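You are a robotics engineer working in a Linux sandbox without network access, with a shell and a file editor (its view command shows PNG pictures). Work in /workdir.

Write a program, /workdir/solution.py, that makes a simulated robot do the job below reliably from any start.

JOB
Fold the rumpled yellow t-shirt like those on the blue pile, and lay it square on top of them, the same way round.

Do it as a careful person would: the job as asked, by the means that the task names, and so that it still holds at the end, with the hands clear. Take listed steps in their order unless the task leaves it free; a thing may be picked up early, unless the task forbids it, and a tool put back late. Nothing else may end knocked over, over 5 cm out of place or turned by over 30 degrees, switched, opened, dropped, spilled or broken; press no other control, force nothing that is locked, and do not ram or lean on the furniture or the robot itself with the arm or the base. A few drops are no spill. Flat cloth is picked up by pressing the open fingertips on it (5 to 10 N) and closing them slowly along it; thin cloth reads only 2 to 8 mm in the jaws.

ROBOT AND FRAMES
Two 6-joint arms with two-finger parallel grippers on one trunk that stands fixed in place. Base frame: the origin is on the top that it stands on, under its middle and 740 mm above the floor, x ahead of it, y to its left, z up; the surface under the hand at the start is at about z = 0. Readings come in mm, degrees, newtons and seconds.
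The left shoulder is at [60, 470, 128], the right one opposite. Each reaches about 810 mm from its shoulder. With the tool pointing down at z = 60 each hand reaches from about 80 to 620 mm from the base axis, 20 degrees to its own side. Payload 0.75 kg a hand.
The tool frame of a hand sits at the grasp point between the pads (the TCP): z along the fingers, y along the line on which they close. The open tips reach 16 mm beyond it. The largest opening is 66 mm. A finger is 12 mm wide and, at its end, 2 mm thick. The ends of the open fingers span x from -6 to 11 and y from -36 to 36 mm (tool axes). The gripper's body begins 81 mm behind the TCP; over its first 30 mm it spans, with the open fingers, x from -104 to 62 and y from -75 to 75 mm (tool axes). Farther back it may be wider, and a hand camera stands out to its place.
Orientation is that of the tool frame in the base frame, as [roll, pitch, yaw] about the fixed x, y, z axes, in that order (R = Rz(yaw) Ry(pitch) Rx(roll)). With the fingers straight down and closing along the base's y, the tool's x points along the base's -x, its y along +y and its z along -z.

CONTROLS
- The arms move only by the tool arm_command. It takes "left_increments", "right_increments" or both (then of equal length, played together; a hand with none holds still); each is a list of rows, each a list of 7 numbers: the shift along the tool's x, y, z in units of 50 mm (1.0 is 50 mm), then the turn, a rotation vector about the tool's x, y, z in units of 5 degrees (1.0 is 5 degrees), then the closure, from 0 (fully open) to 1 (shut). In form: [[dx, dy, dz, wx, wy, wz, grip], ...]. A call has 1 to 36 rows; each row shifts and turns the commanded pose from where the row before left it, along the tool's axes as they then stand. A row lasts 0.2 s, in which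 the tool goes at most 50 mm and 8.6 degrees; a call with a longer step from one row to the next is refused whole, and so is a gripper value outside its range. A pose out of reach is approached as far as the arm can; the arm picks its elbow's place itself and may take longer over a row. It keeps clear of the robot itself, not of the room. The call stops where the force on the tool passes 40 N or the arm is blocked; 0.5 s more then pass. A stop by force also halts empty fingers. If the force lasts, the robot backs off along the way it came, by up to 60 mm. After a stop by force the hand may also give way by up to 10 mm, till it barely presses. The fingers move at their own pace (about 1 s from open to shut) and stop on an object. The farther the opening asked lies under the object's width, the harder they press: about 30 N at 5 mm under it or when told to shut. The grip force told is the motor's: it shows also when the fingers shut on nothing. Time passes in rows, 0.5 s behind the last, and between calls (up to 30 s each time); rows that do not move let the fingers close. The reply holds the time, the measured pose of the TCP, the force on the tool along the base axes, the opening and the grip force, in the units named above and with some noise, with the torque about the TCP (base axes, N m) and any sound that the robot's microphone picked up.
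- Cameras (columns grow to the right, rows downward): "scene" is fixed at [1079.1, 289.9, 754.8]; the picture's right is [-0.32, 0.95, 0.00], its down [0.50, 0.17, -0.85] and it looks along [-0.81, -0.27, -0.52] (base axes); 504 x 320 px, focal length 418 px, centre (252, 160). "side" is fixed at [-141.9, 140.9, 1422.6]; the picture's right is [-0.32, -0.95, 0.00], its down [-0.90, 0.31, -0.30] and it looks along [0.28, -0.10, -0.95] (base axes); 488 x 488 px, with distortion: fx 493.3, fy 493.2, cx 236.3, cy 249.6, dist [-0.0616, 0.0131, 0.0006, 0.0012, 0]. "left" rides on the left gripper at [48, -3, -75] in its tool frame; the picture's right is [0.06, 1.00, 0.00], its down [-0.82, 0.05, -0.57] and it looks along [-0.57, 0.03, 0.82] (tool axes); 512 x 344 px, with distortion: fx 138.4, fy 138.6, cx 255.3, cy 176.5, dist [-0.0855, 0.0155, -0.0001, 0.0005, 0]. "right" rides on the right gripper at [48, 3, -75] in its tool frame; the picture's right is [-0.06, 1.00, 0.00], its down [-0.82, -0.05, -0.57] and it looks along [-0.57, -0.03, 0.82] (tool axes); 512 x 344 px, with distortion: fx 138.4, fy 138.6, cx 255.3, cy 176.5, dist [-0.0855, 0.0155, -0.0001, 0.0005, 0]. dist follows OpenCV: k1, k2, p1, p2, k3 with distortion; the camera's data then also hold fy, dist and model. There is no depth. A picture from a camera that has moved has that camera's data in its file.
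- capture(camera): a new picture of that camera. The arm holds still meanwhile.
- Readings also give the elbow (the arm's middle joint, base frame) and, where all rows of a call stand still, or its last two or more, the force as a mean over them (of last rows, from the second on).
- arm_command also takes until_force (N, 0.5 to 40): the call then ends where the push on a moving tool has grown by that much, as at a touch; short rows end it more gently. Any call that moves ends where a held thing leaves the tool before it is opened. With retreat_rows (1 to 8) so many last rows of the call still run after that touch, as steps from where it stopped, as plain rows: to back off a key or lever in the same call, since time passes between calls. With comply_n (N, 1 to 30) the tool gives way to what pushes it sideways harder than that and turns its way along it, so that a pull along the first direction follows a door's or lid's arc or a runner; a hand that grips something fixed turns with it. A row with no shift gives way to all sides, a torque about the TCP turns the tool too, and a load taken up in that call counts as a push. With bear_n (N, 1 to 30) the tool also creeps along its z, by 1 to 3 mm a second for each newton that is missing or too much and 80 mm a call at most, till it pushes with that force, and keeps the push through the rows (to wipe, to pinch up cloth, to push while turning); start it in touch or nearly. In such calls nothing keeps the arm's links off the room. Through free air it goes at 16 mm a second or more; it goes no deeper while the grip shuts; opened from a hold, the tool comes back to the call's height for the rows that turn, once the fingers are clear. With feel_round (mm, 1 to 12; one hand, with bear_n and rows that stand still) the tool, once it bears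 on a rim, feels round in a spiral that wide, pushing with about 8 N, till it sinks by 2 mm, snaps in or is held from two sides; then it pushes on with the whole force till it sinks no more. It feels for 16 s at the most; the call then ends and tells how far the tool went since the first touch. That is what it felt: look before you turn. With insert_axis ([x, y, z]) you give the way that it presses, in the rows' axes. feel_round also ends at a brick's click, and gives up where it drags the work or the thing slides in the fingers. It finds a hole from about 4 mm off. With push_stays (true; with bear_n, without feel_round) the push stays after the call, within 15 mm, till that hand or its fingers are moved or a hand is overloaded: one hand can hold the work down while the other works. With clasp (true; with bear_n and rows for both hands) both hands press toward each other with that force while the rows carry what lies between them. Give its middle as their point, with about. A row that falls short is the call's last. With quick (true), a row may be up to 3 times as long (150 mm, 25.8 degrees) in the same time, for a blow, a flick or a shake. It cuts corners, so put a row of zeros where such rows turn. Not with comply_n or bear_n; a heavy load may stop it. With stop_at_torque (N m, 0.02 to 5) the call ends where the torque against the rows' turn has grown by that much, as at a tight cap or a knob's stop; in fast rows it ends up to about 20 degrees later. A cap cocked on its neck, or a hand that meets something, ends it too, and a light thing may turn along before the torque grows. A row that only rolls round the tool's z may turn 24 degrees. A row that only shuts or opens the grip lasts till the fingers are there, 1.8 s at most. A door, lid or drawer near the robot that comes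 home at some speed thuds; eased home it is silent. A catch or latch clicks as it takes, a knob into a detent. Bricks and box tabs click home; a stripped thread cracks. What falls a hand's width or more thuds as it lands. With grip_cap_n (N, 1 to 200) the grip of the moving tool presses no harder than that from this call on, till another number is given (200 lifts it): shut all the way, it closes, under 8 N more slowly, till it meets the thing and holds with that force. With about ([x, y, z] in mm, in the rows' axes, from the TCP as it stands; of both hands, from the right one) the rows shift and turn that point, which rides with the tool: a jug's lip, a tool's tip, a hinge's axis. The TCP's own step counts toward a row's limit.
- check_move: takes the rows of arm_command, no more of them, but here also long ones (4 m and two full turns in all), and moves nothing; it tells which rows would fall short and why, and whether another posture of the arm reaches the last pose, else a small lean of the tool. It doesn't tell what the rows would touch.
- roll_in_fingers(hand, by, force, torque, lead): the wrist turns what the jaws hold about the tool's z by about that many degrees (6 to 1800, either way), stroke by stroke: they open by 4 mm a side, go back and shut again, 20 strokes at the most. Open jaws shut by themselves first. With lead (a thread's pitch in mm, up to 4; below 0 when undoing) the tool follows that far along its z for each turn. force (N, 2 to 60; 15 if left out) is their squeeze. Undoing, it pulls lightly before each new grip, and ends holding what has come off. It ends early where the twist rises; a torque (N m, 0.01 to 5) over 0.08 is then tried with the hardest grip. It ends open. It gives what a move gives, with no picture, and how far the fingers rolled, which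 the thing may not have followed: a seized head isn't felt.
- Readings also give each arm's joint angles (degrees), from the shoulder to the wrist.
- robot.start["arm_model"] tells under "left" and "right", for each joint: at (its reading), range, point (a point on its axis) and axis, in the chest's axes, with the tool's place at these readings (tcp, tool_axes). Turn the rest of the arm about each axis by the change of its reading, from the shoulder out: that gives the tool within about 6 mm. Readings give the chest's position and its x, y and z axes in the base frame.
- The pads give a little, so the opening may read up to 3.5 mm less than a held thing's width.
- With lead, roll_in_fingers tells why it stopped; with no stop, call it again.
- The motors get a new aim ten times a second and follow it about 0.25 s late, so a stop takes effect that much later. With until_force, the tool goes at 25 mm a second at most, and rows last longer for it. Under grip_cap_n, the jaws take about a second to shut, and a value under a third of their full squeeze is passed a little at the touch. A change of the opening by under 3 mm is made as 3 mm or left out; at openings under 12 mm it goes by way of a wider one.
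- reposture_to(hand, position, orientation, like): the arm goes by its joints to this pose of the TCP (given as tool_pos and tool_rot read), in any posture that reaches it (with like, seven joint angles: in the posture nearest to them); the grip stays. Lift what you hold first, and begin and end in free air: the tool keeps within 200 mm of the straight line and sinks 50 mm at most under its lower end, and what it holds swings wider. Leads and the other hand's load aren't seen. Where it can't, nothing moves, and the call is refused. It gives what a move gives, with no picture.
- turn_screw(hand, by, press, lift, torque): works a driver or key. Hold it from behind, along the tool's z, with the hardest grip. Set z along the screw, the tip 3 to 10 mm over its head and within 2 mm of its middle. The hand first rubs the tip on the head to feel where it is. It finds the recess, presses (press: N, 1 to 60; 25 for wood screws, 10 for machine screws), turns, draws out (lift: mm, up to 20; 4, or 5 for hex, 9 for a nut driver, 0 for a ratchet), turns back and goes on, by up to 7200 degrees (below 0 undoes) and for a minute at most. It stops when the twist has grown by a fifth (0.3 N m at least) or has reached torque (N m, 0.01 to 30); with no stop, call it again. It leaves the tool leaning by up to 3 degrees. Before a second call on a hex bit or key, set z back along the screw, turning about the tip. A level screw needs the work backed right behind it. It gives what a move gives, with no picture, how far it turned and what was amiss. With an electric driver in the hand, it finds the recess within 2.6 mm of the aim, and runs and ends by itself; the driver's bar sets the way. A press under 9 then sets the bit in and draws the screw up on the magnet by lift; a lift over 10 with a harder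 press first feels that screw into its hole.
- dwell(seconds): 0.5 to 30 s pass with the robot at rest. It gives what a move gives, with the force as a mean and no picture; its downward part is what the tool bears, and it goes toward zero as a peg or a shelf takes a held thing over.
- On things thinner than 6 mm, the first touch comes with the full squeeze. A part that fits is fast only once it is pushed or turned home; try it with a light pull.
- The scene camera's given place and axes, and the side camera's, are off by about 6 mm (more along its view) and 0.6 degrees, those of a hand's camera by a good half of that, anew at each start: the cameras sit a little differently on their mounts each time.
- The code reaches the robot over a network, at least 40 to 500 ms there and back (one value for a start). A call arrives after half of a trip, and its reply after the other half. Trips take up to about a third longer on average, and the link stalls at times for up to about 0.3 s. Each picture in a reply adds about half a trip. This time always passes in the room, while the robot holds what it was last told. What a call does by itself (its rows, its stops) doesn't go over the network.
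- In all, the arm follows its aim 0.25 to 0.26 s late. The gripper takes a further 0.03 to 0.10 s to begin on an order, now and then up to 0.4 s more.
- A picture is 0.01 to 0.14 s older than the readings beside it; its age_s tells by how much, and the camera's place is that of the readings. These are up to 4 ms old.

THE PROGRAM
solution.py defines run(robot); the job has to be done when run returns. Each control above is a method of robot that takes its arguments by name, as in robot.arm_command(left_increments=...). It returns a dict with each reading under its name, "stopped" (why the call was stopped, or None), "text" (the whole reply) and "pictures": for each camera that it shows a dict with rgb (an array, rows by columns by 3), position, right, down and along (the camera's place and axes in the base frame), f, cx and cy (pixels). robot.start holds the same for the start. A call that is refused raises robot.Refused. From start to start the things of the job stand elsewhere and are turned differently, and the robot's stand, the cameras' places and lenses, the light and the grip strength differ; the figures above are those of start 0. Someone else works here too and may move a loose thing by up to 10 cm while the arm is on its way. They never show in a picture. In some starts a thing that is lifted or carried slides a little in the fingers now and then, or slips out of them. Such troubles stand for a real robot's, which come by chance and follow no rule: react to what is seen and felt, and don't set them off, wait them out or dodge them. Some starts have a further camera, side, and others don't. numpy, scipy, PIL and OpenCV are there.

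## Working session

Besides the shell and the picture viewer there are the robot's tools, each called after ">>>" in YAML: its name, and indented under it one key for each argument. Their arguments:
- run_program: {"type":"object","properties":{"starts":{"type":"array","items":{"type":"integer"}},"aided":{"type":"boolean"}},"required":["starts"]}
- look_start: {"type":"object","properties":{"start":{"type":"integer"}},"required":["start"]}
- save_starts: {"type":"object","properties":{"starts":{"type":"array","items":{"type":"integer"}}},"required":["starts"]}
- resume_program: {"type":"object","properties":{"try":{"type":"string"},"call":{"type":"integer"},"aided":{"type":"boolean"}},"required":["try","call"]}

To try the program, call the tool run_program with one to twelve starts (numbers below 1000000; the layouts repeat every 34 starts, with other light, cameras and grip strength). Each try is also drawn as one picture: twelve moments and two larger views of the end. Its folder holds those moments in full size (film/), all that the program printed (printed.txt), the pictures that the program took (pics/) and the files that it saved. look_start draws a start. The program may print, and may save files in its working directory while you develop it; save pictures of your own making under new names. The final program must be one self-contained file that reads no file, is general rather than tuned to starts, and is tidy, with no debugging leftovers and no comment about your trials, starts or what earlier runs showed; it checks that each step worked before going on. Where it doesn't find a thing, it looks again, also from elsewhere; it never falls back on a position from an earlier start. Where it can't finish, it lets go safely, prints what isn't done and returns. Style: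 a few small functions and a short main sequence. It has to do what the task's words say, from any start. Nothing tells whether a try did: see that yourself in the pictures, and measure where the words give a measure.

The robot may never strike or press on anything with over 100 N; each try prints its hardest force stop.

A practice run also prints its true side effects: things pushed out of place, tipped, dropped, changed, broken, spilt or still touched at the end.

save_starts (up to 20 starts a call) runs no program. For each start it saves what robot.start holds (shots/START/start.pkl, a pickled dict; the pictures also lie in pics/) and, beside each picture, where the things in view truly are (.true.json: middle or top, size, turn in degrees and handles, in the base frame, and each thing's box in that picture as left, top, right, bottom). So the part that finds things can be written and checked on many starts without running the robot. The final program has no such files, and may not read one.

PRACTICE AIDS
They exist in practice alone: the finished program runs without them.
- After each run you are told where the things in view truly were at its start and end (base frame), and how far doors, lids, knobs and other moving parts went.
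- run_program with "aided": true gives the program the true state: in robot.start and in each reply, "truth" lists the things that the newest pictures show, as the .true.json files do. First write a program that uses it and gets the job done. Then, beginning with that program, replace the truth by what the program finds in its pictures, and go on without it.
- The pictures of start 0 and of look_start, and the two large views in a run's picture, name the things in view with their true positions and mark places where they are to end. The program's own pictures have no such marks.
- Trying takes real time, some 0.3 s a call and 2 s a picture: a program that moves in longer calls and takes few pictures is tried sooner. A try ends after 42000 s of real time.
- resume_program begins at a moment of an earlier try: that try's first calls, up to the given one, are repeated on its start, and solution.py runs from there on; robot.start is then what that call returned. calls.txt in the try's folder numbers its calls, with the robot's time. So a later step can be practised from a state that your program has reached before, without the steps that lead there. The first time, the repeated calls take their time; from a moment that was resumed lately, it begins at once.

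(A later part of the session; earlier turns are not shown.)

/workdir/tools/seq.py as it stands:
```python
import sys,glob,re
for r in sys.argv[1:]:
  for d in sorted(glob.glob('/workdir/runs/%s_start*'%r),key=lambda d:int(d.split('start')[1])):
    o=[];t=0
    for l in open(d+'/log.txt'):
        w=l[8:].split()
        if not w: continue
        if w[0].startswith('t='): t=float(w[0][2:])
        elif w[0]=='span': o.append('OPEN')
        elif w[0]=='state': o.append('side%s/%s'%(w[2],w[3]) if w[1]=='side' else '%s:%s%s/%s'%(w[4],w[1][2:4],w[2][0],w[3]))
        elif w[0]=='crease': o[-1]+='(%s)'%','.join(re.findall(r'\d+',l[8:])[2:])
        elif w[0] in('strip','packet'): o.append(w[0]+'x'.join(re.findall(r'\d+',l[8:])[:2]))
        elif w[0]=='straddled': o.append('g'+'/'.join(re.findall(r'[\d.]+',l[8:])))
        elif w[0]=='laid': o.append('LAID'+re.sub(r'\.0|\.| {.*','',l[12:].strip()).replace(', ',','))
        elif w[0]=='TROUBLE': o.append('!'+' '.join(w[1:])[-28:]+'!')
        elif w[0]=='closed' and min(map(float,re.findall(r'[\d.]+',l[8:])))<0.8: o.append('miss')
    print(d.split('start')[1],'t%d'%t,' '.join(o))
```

View /workdir/view/a.png

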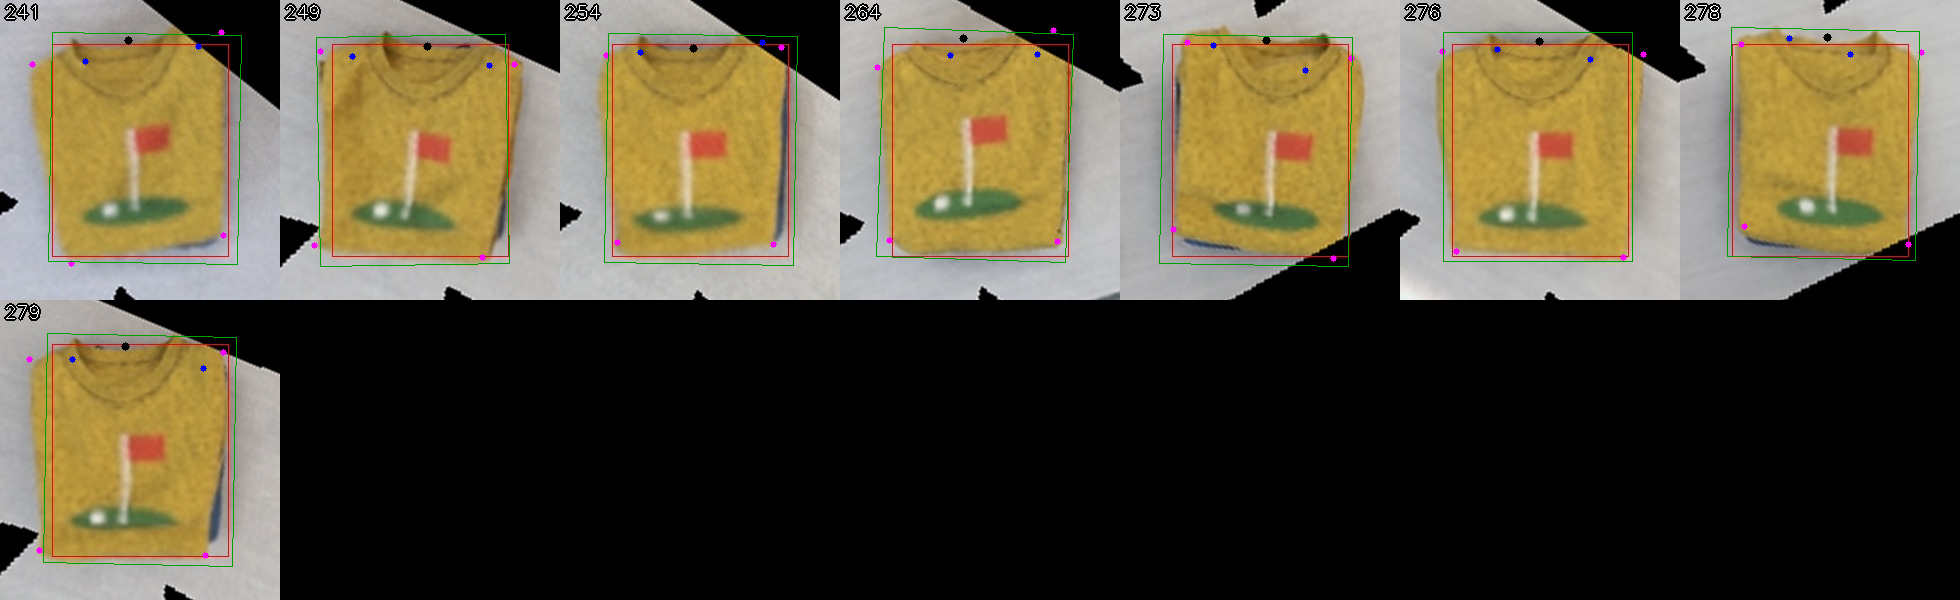

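```bash
cd /workdir && cat dev/p5_spread.py && cat dev/p8_main.py
```

```text
HEM_GRIP, CUFF_GRIP = np.array([18.0, 149.0]), np.array([292.0, 220.0])
CREASE = np.array([(24.0, 79.0), (384.0, 92.0)])
HALF_WIDTH = np.array([(30.0, 80.0), (350.0, 87.0)])
FOLDED_ONCE = np.vstack([HALF_SHIRT, [(423, -51), (406, -90), (0, -72)]])
STRIP_GRIP, HEM_GOAL, SPINE = 66.0, 338.0, 200.0
REACH = 610.0


def pick_up(arms, room, shirt):
    """Takes a fold of the shirt near its middle, from a heap without pressing it flat; gives the hand that has it."""
    heaped = shirt.sum() * CELL ** 2 < 55000
    for z, press in [(29, {})] * int(heaped) + [(4, {"bear_n": 7}), (4, {"bear_n": 9})]:
        view = look_at(arms, GRID[shirt].mean(0), 300, 20)
        if heaped:
            shirt = blob(view.yellow & (view.sharpness > 0) & grown(shirt, 130))
        if not (shirt & view.yellow).any():
            raise Trouble("the shirt is no longer where it was seen")
        inside = GRID[depth(shirt) > min(40, depth(shirt).max() - 3)]
        point = inside[np.linalg.norm(inside - GRID[shirt].mean(0), axis=1).argmin()]
        hand = room.hem_hand if radius(room.hem_hand, point) < 620 else room.sleeve_hand
        z += PILE_TOP * (np.abs(room.pile.local(point)) < PILE[0] + 30).all()
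        pose = grip_pose(hand, point, azimuth(hand, point) + 90, z)
        arms.move({**PARK, hand: backed(hand, pose, 110)})
        close_on(arms, {hand: pose}, OPENING, **press)
        if arms.gap(hand) > 1.5:
            return hand
        release(arms, [hand], OPENING)
    raise Trouble("the shirt could not be picked up")


def take_lowest(arms, room, holder, taker, length):
    """Hangs the shirt from one hand, trails it on the table and pinches its end."""
    for _ in range(3):
        reach = length + 50 if taker == holder else 320
        lane = room.plan(90 * SIDE[holder] + np.arange(-45, 46, 15), [(-50, 85), (-50, -85), (reach, -85), (reach, 85)],
                         lambda f: strain(holder, f(0, 0), 560) + strain(holder, f(length, 0), 540) + strain(taker, f(40, 0), 500) + strain(taker, f(160, 0), 600))
        yaw, stop = azimuth(holder, lane.origin), lane(length, 0)
        drive(arms, {holder: arms.shifted(holder, dz=120)}, {holder: at(lane.origin, length + 90, yaw), OTHER[holder]: PARK[OTHER[holder]]})
        drive(arms, {holder: at(lane(30, 0), length, yaw)}, {holder: at(stop, length / 3, (yaw + azimuth(holder, stop)) / 2)})
        if taker == holder:
            set_down(arms, holder)
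        end = lane(80, 0)
        for height in (300, 170):
            arms.move({taker: view_pose(taker, end, height)})
            view = look(arms, taker, 3)
            tail = blob(view.yellow & (view.sharpness > 0) & grown(room.table, 50))
            if not tail.any():
                raise Trouble("the shirt's end was not seen")
            end = extreme(tail, lane.angle + 180)
        if radius(taker, end) < REACH:
            return pinch_tip(arms, tail, taker, end)
        length = max(length + REACH - 50 - radius(taker, end), 200)
    raise Trouble("the shirt's end stayed out of reach")


def set_down(arms, hand):
    arms.move({hand: arms.shifted(hand, dz=min(0, 90 - arms.way[hand][2]))})
    release(arms, [hand], OPENING)


def span(arms):
    return np.linalg.norm(arms.way["left"][:3] - arms.way["right"][:3])


def lay(arms, line, width, rise, fall, lower=0.0):
    """Hangs the shirt from both hands, draws it back to a line by way of points (distance, height) and lets go.

    The left hand holds a point that much lower on the hanging shirt than the right.
    """
    turn = wrap(line.angle + 90 - heading(arms.way["left"] - arms.way["right"]))
    facing = {h: line.angle - 90 * SIDE[h] for h in HANDS}
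    yaws = {h: facing[h] + np.clip(wrap(arms.way[h][3] + turn - facing[h]), -20, 20) for h in HANDS}
    drops = {h: max(lower * SIDE[h], 0) for h in HANDS}

    def poses(out, z):
        ahead, down = direction(np.interp(z, (25, 250), (0, 90)))
        while True:
            step = {h: at(line(out + ahead * drops[h], SIDE[h] * width / 2), z - down * drops[h], yaws[h]) for h in HANDS}
            if out <= 0 or all(np.linalg.norm(step[h][:3] - SHOULDER[h]) < 745 for h in HANDS):
                return {h: leaning(step[h], line.angle, 25 * ahead) for h in HANDS}
            out -= 10

    drive(arms, {h: arms.shifted(h, dz=max(0, 110 - arms.way[h][2])) for h in HANDS}, *(poses(*p) for p in rise))
    drive(arms, *(poses(*p) for p in fall), poses(0, 25), speed=240)
    release(arms, HANDS)


def open_up(arms, room, shirt, cuff):
    """Gets a sleeve into one hand and the hem corner opposite into the other, and lays the shirt out from them."""
    hem, sleeve = room.hem_hand, room.sleeve_hand
    if cuff is None:
        take_lowest(arms, room, pick_up(arms, room, shirt), sleeve, 400)
        if arms.way[hem][6] == 0:
            set_down(arms, hem)
    else:
        arms.move({hem: PARK[hem]})
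        pinch_tip(arms, shirt, sleeve, cuff)
    take_lowest(arms, room, sleeve, hem, 490)
    log("span", span(arms))  # dev
    width = min(span(arms) + 10, 470)
    corner, free = (0, SIDE[hem] * width / 2), (320, SIDE[hem] * (width / 2 - 110))
    line = room.plan(np.arange(-35, 36, 5), [corner, free, (200, -SIDE[hem] * 90), (0, -corner[1])],
                     lambda f: strain(hem, f(corner), 560) + strain(sleeve, f(free), 590) + strain(sleeve, f(0, -corner[1]), 560))
    lay(arms, line, width, [(190, 400), (380, 400)], [(400, 310), (130, 130)])


def folding_effort(frame, far):
    """How hard it is for the arms to fold a shirt that lies in this frame."""
    lines = [(HEM_GRIP, CUFF_GRIP), (HEM_GRIP * [1, -1], (340, -180)), CREASE * [1, -1]]
    sides = sum(np.minimum(*strains((*(frame(np.multiply(p, [1, far])) for p in line), 600))) for line in lines)
    hem = np.minimum(*strains(*((frame(u, STRIP_GRIP), frame(u, -STRIP_GRIP), limit) for u, limit in ((18, 630), (HEM_GOAL, 700)))))
    return sides + hem + np.minimum(*strains((frame(SPINE, STRIP_GRIP), frame(SPINE, -STRIP_GRIP), 570)))


def folding_place(room):
    """Where to lay the shirt flat: with the collar away from the pile, so that the folded shirt is not in its way."""
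    return room.plan(90 * SIDE[room.sleeve_hand] + np.arange(-20, 21, 5), SHIRT, lambda f: folding_effort(f, room.far))


def lay_side(arms, room, place, shirt, corners):
    """Lifts the shirt by the hem corner and sleeve of one side and draws it flat toward the robot."""
    pinch_edge(arms, shirt, corners)
    width, lower = min(span(arms) + 8, 330) * direction(9)
    line = Frame(place(175, -180 * room.far), place.angle + 90 * room.far)
    lay(arms, line, width, [(260, 500)], [(510, 480), (410, 280), (270, 105)], room.far * lower)


def far_side(shirt, hem_side):
    """The hem corner and upper sleeve edge of the farthest side that shows its armpit, a notch with a long and a short leg."""
    points, sides = outline(shirt), []
    hull = np.sort(ConvexHull(points).vertices)
    for first, last in zip(hull, np.roll(hull, -1)):
        bay = np.roll(points, -first, 0)[:(last - first) % len(points) + 1]
        bay = bay if (bay[0] - bay[-1])[1] * hem_side > 0 else bay[::-1]
        along, across = np.abs(Frame(bay[0], heading(bay[-1] - bay[0])).local(bay).T)
        if across.max() > 28 and along[-1] > 130:
            end, cuff = (bay[0], bay[-1]) if along[across.argmax()] > 0.45 * along[-1] else (bay[-1], bay[0])
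            armpit = Frame(bay[across.argmax()], heading(bay[across.argmax()] - end))
            side = np.sign(armpit.local(cuff)[1])
            hem = extreme(shirt, armpit.angle + 135 * side, armpit(-230, 0), 90)
            sleeve = extreme(shirt, armpit.angle + 65 * side, armpit(60, 80 * side), 90)
            outward = side * armpit.axes[1, 0]
            if 235 < np.linalg.norm(hem - sleeve) < 385 and outward > -0.2 and min(hem[0], sleeve[0]) > 60:
                sides.append((outward, hem, extreme(shirt, armpit.angle, sleeve, 55)))
    return max(sides, key=lambda s: s[0])[1:] if sides else ()


def fit_shirt(shirt, place, far):
    """The frame (at the hem, heading to the collar) in which the shirt's middle and far side look most as if flat."""
    shape, points = FOLDED_ONCE * [1, far], GRID[shirt]

    def laid(angle):
        local = Frame((0, 0), angle).local(points)
        frame = Frame(Frame((0, 0), angle)(local[:, 0].mean() - 220, far * (np.percentile(far * local[:, 1], 85) - 140)), angle)
        model = painted(frame(shape))
        counts = painted(frame(np.array([(-60, -60), (480, -60), (480, 310), (-60, 310)]) * [1, far]))
        shift, clash = least_clash(np.where(model, 1, -1) * counts, np.where(shirt, 1, -1), 80)
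        return 1 - clash / model.sum(), angle, Frame(frame.origin + shift, angle)

    rough = max(laid(place.angle + turn) for turn in range(-30, 31, 6))[1]
    likeness, _, frame = max(laid(rough + turn) for turn in range(-4, 5))
    return frame, likeness


def side_corners(shirt, frame, side):
    """A side's hem corner and sleeve tip, and how far each lies from where a flat shirt has it."""
    places = frame(0, 157 * side), frame(330, 255 * side)
    corners = [extreme(shirt, frame.angle + side * turn, place, 110) for turn, place in zip((135, 70), places)]
    return corners, np.linalg.norm(np.subtract(corners, places), axis=1)


def edge(mask, frame, u, side):
    """How far to one side the mask reaches at u."""
    points = frame.local(GRID[mask])
    across = side * points[np.abs(points[:, 0] - u) < 8, 1]
    if not len(across):
        raise Trouble("the shirt does not lie as expected")
    return np.percentile(across, 98)


def turn_over(arms, room, place, shirt, frame, crease):
    """Lifts the shirt by the crease of its far side and draws it back: it lands turned over, that side folded in."""
    hands, across = (room.hem_hand, room.sleeve_hand), Frame(frame.origin, frame.angle + 90)
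    ends = [-end * (edge(shirt, across, room.far * v, end) - inset) for end, v, inset in zip((1, -1), crease, (21, 13))]
    points = frame(np.c_[np.clip(ends, CREASE[:, 0] - 25, CREASE[:, 0] + 25), room.far * crease])
    pinch(arms, shirt, {h: at(p, 0, frame.angle + 90 * (room.far - SIDE[h])) for h, p in zip(hands, points)}, 42, 2.8)
    line = Frame(place(205, -78 * room.far), place.angle + 92 * room.far)
    lay(arms, line, span(arms) + 4, [(250, 410)], [(470, 400), (360, 200), (220, 75)], 32 * room.far)


def fold_near_side(arms, room, place, crease):
    """Turns the spread shirt over till it lies smooth and face down with one side folded; gives its mask, its frame if it
    does, and whether its hem is twisted.

    The crease (its distance from the middle at hem and shoulder) is corrected by how each fold comes out.
    """
    face_up = True
    for turns in range(7):
        shirt, printed = room.find_shirt()
        frame, likeness = fit_shirt(shirt, place, room.far)
        face_up, off = printed or not face_up, side_corners(shirt, frame, room.far)[1]
        log("state", round(likeness, 3), "up" if face_up else "down", "%d+%d" % tuple(off), turns, frame.origin.round(), wrap(frame.angle))  # dev
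        show_shirt("state", list(frame(CREASE * [1, room.far])), frame(FOLDED_ONCE * [1, room.far]), "%.2f %s %d n%d" % (likeness, "up" if face_up else "down", off.sum(), turns))  # dev
        if likeness < 0.89 or off[0] > (42 if turns else 65):
            break
        if turns and likeness > 0.93 and off.sum() < 45:
            short = np.array([v - edge(shirt, frame, u, -room.far) for u, v in HALF_WIDTH])
            log("crease", crease.round(), (HALF_WIDTH[:, 1] - short).round())  # dev
            if not face_up and (np.abs(short) < np.array([17, 11]) + turns).all():
                return shirt, frame, False
            crease[:] = CREASE[:, 1] + np.clip(crease + 0.7 * short - CREASE[:, 1], -18, 18)
        if turns < 6:
            turn_over(arms, room, place, shirt, frame, crease)
    return shirt, None, turns > 0 or off.sum() > 90


def spread_out(arms, room, afresh):
    """Works on the shirt till it lies face down at the folding place, flat but for its folded near side."""
    place, shirt = folding_place(room), room.find_shirt()[0]
    crease, lays, by_cuff = CREASE[:, 1].copy(), 2 * afresh, False
    if RESUMED:  # dev
        return shirt, fit_shirt(shirt, place, room.far)[0]  # dev
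    while arms.reading["t"] < TIME_LIMIT:
        side = zip((room.hem_hand, room.sleeve_hand), far_side(shirt, room.far) if shirt.sum() * CELL ** 2 > 55000 else ())
        corners = {h: c for h, c in side if radius(h, c) < REACH + 20}
        log("state", "side", "", len(corners), round(shirt.sum() * CELL ** 2 / 1000))  # dev
        show_shirt("state", list(corners.values()))  # dev
        if len(corners) == 2 and (corners["left"] - corners["right"])[1] > 0 and lays < 2:
            lay_side(arms, room, place, shirt, corners)
            shirt, frame, twisted = fold_near_side(arms, room, place, crease)
            if frame:
                return shirt, frame
            lays, by_cuff = lays + 1 + twisted, True
        else:
            cuff = corners.get(room.sleeve_hand) if by_cuff else None
            open_up(arms, room, shirt, cuff)
            shirt, lays, by_cuff = room.find_shirt()[0], 0, cuff is None
    raise Trouble("the shirt could not be laid flat in time")


TIME_LIMIT, RESERVE = 1600, 500
TIME_LIMIT, RESERVE = 560, 170  # dev


def let_go(arms, room):
    """Sets down what the hands still hold, on free table, and opens them."""
    shut = [h for h in HANDS if arms.way[h][6] < 20]
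    holding = [h for h in shut if arms.gap(h) > 0.6]
    if len(holding) == 1 and arms.way[holding[0]][2] > 100:
        hand = holding[0]
        spot = room.plan([0], CORNERS * 120, lambda f: strain(hand, f.origin, 480) + strain(OTHER[hand], f.origin, 600)).origin
        arms.move({OTHER[hand]: PARK[OTHER[hand]], hand: at(spot, 480, azimuth(hand, spot))}, {hand: at(spot, 70, azimuth(hand, spot))})
    elif holding:
        arms.move({h: arms.shifted(h, dz=min(0, 70 - arms.way[h][2])) for h in holding})
    if shut:
        release(arms, shut, OPENING)
    for hand in HANDS:
        arms.move({hand: arms.shifted(hand, dz=max(0, 130 - arms.way[hand][2]))})
        arms.repose(hand, PARK[hand])


def run(robot):
    arms, room = Arms(robot), None
    for attempt in range(12):
        try:
            room = room or Room(arms)
            shirt, frame = spread_out(arms, room, afresh=attempt % 2 == 0)
            fold_side(arms, room, shirt, frame)
            stack(arms, room, fold_hem(arms, room, frame.angle))
            problem = None
            break
        except (Trouble, robot.Refused) as trouble:
            problem = trouble
            log("TROUBLE", trouble)  # dev
            let_go(arms, room)
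        if arms.reading["t"] > TIME_LIMIT - RESERVE:
            break
    arms.move(PARK)
    snap(arms, "end")  # dev
    print("Not done: %s." % problem if problem else "The shirt is folded and lies on the pile.")
```

```bash
cd /workdir && python tools/seq.py 054; python tools/seq.py 053; python tools/seq.py 052; python tools/seq.py 051
```

```text
238 t569 side0/31 OPEN side2/65 0:67d/47+117 side0/75 OPEN side0/75 OPEN side2/87 0:94u/16+9 1:96d/12+18(109,78) 2:93u/16+38 3:86d/64+81 side0/86 OPEN side2/70 0:66d/78+109 !uld not be laid flat in time!
241 t568 side0/29 OPEN side0/73 OPEN side1/90 OPEN side2/86 0:90d/44+7 1:96u/47+14 side2/107 OPEN side2/87 0:83u/12+7 side2/101 0:95d/39+12 1:97u/3+11(65,80) 2:96d/2+15(85,92) strip424x178 packet207x176 g6.7/8.1 LAID[[16,2],[21,-4]] [ 11 -12] 83 !s not lie neatly on the pile!
243 t750 side0/29 OPEN side2/85 0:95u/10+8 1:93d/7+73 2:91u/10+80 3:95d/5+28(85,67) 4:90u/12+95 5:93d/3+71 6:88u/16+66 side2/100 OPEN side0/82 OPEN side0/77 OPEN side2/91 0:93u/3+14 1:92d/9+82 2:90u/6+96 3:92d/8+69 4:95u/3+36(68,55) 5:94d/13+47 6:91u/3+87 !uld not be laid flat in time!
249 t290 side0/30 OPEN side2/91 0:93u/18+13 1:97d/8+12(95,82) strip425x179 packet212x180 g8.8/8.1 LAID[[10,6],[13,14]] [  3 -13] 86
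252 t564 side0/30 OPEN side1/113 OPEN side2/96 0:88u/62+8 side2/120 0:91d/49+11 1:86u/108+48 side2/103 OPEN side0/86 OPEN side0/87 OPEN side0/76 OPEN !uld not be laid flat in time!
254 t336 side0/32 OPEN side2/90 0:91u/22+20 1:96d/13+3(91,81) strip421x179 packet199x179 g7.8/7.6 LAID[[8,1],[14,-3]] [ 6 -8] 86
264 t286 side0/30 OPEN side2/85 0:90u/4+12 1:96d/13+4(88,85) strip410x176 packet200x178 g7.2/8.8 LAID[[9,-2],[12,4]] [20 -9] 89
273 t365 side0/31 OPEN side2/90 0:97d/2+23 1:96u/7+12(90,83) 2:96d/6+21(77,89) strip428x178 packet203x174 g8.2/7.2 LAID[[14,-2],[-3,15]] [  4 -33] 88
276 t567 side0/35 OPEN side2/95 0:92u/14+15 1:98d/9+7(93,92) strip422x194 packet206x194 g7.4/6.7 LAID[[9,2],[15,14]] [  5 -15] 88 !s not lie neatly on the pile! side0/57 OPEN side2/79 0:80d/79+58 side0/124 OPEN !uld not be laid flat in time!
278 t697 side0/36 OPEN side2/66 0:89u/101+15 side1/107 OPEN side2/67 0:59u/6+167 side0/56 OPEN side2/75 0:76d/108+35 side0/80 OPEN side2/108 0:90d/25+11 1:94u/3+22(53,101) 2:98d/9+16(108,91) 3:96u/3+13(90,69) 4:96d/7+20(74,91) strip421x181 packet202x185 g6.7/6.1 LAID[[12,-2],[-5,10]] [  8 -35] 90
279 t424 side0/29 OPEN side2/87 0:94u/20+8 1:97d/6+10(86,95) strip428x184 packet213x191 g8.2/7.8 LAID[[8,5],[21,-0]] [ 2 -7] 88 !s not lie neatly on the pile! side0/45 miss !the hands would meet! side0/24 !the hands would meet!
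284 t641 side0/35 miss miss OPEN side2/90 0:88u/24+12 side2/121 0:95d/6+26 1:92u/12+60 2:89d/4+95 3:93u/4+31(80,54) 4:88d/11+92 side0/98 OPEN side2/90 0:93u/30+10 1:96d/15+17(82,107) 2:95u/15+13(71,100) 3:88d/17+92 side0/105 OPEN !uld not be laid flat in time!
204 t394 side0/34 OPEN side2/94 0:95u/41 1:90d/112 side0/102 OPEN side2/65 0:89d/40 1:95u/30(90,117) 2:90d/105 side2/92 OPEN !uld not be laid flat in time!
206 t306 side0/34 OPEN side2/91 0:94u/64 1:96d/37(65,77) strip417x166 miss packet201x163 g7.5/7.8 LAID[[1,5],[-16,-0]] [ 19 -46] 78 !s not lie neatly on the pile!
207 t338 side0/29 OPEN side2/76 0:85u/15 side2/118 0:97d/19 1:96u/20(81,92) 2:96d/18(74,100) strip425x180 packet200x180 g8.2/7.8 LAID[[-5,8],[9,-3]] [ -8 -18] 90
208 t376 side0/35 OPEN side2/92 0:92u/27 1:97d/22(100,99) 2:93u/57 side2/98 OPEN side0/87 OPEN !uld not be laid flat in time!
216 t329 side0/37 OPEN side2/109 0:79u/30 side2/106 0:97d/17 1:96u/19(90,85) 2:96d/28(72,82) strip423x178 packet208x185 g7.7/7.0 LAID[[10,4],[16,-2]] [ -1 -12] 88
217 t326 side0/29 OPEN side2/79 0:96d/19 1:96u/26(79,84) 2:96d/27(74,99) strip427x189 packet204x185 g7.7/7.6 LAID[[17,-0],[8,18]] [  6 -11] 84
221 t305 side0/29 OPEN side2/90 0:94u/29 1:97d/34(91,98) strip426x184 packet210x180 g8.1/7.5 LAID[[1,13],[14,13]] [ -8 -38] 84
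225 t318 side0/30 OPEN side2/78 0:88u/35 side2/118 0:96d/17 1:97u/19(85,99) 2:96d/15(74,92) strip426x177 packet197x176 g7.4/7.0 LAID[[-4,-0],[9,-1]] [ -2 -12] 89
230 t357 side0/31 OPEN side1/100 OPEN side2/88 0:92u/33 1:96d/22(76,85) strip405x190 packet208x198 g7.8/7.3 LAID[[2,13],[26,1]] [-2 -4] 85 !s not lie neatly on the pile!
239 t328 side0/29 OPEN side2/94 0:98u/14 1:97d/24(78,93) strip424x158 packet203x159 g8.4/7.4 LAID[[23,-2],[1,0]] [19 -6] 82 !s not lie neatly on the pile!
245 t529 side0/31 OPEN side2/93 0:84u/113 side2/112 OPEN side2/86 0:87u/91 side2/117 OPEN side2/97 0:97u/26 1:97d/27(78,102) 2:96u/23(85,83) 3:95d/36(61,97) strip429x175 packet218x170 g8.8/6.8 LAID[[-1,28],[12,1]] [-16 -17] 84 !s not lie neatly on the pile!
246 t318 side0/37 OPEN side2/107 0:97u/34 1:94d/41(84,91) strip429x181 packet214x179 g8.8/7.8 LAID[[-2,19],[2,17]] [ -9 -22] 84
15 t454 side0/29 OPEN side1/83 OPEN side1/83 OPEN side1/82 OPEN side2/81 0:91u/21 1:96d/22(82,82) strip419x169 packet195x172 g7.6/6.8 LAID[[0,-4],[4,-7]] [  6 -15]
18 t403 side0/38 OPEN side1/109 OPEN side2/100 0:94d/20 1:96u/27(105,108) 2:95d/30(74,92) strip430x170 packet202x158 g6.8/7.8 LAID[[5,-2],[-5,1]] [  6 -18]
19 t379 side0/31 OPEN side2/66 0:70u/155 side0/79 OPEN side2/82 0:93u/46 1:96d/25(70,84) strip420x169 packet200x169 g7.8/6.8 LAID[[10,0],[2,-4]] [ 18 -28]
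20 t377 side0/37 OPEN side2/98 0:92u/30 1:96d/25(103,107) 2:96u/25(69,89) 3:96d/22(90,75) strip432x178 packet214x180 g7.3/7.0 LAID[[4,17],[17,-0]] [-1 -5]
22 t317 side0/34 OPEN side2/107 0:96u/18 1:96d/24(90,97) strip423x169 packet201x171 g8.0/7.2 LAID[[-5,8],[8,-6]] [ -6 -29]
23 t279 side0/30 OPEN side2/96 0:96u/24 1:96d/16(93,97) strip427x180 packet198x180 g8.5/8.9 LAID[[1,5],[10,7]] [-11 -25]
25 t330 side0/30 OPEN side1/60 !annot reach [ 58. -80. 144.]! side1/60 !annot reach [ 44. -21. 163.]! side1/60 !annot reach [ 45. -21. 163.]! side1/60 !annot reach [ 43. -26. 158.]! side1/60 !annot reach [ 45. -21. 163.]! side1/60 !annot reach [ 45. -21. 163.]! side1/60 !annot reach [ 41. -27. 158.]! side1/60 !annot reach [ 45. -21. 163.]! side1/60 !annot reach [ 44. -21. 163.]! side1/60 !annot reach [ 45. -21. 163.]! side1/60 !annot reach [ 44. -21. 163.]! side1/60 !annot reach [ 44. -21. 163.]! side1/60 !annot reach [ 45. -21. 163.]! side1/60 !annot reach [ 45. -21. 163.]! side1/60 !annot reach [ 44. -21. 163.]! !uld not be laid flat in time!
27 t326 side0/30 OPEN side2/81 0:87u/20 side2/119 0:97d/19 1:96u/21(82,90) 2:96d/20(78,88) strip425x175 packet215x180 g7.6/8.0 LAID[[-2,11],[14,7]] [ -2 -20]
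28 t474 side0/32 OPEN side2/74 0:89u/73 1:87d/37 side2/87 OPEN side2/80 0:95d/17 1:97u/20(68,70) 2:96d/23(74,90) strip421x177 packet208x176 g6.3/7.6 LAID[[10,-8],[12,1]] [ 19 -26]
29 t321 side0/29 OPEN side2/86 0:93u/29 1:97d/21(68,87) strip423x174 packet205x189 g8.3/7.7 LAID[[-5,7],[11,-6]] [-10  -9]
46 t349 side0/37 OPEN side1/73 OPEN side1/75 OPEN side1/103 OPEN side0/55 OPEN !uld not be laid flat in time!
89 t321 side0/29 !the shirt's end was not seen! !e yellow shirt was not found! !e yellow shirt was not found! !e yellow shirt was not found! !e yellow shirt was not found! !e yellow shirt was not found! !e yellow shirt was not found! !e yellow shirt was not found! !e yellow shirt was not found! !e yellow shirt was not found! !e yellow shirt was not found! !e yellow shirt was not found! !e yellow shirt was not found! !e yellow shirt was not found! !e yellow shirt was not found! !e yellow shirt was not found!
4 t107 
18 t102 
22 t120 
27 t95 
```

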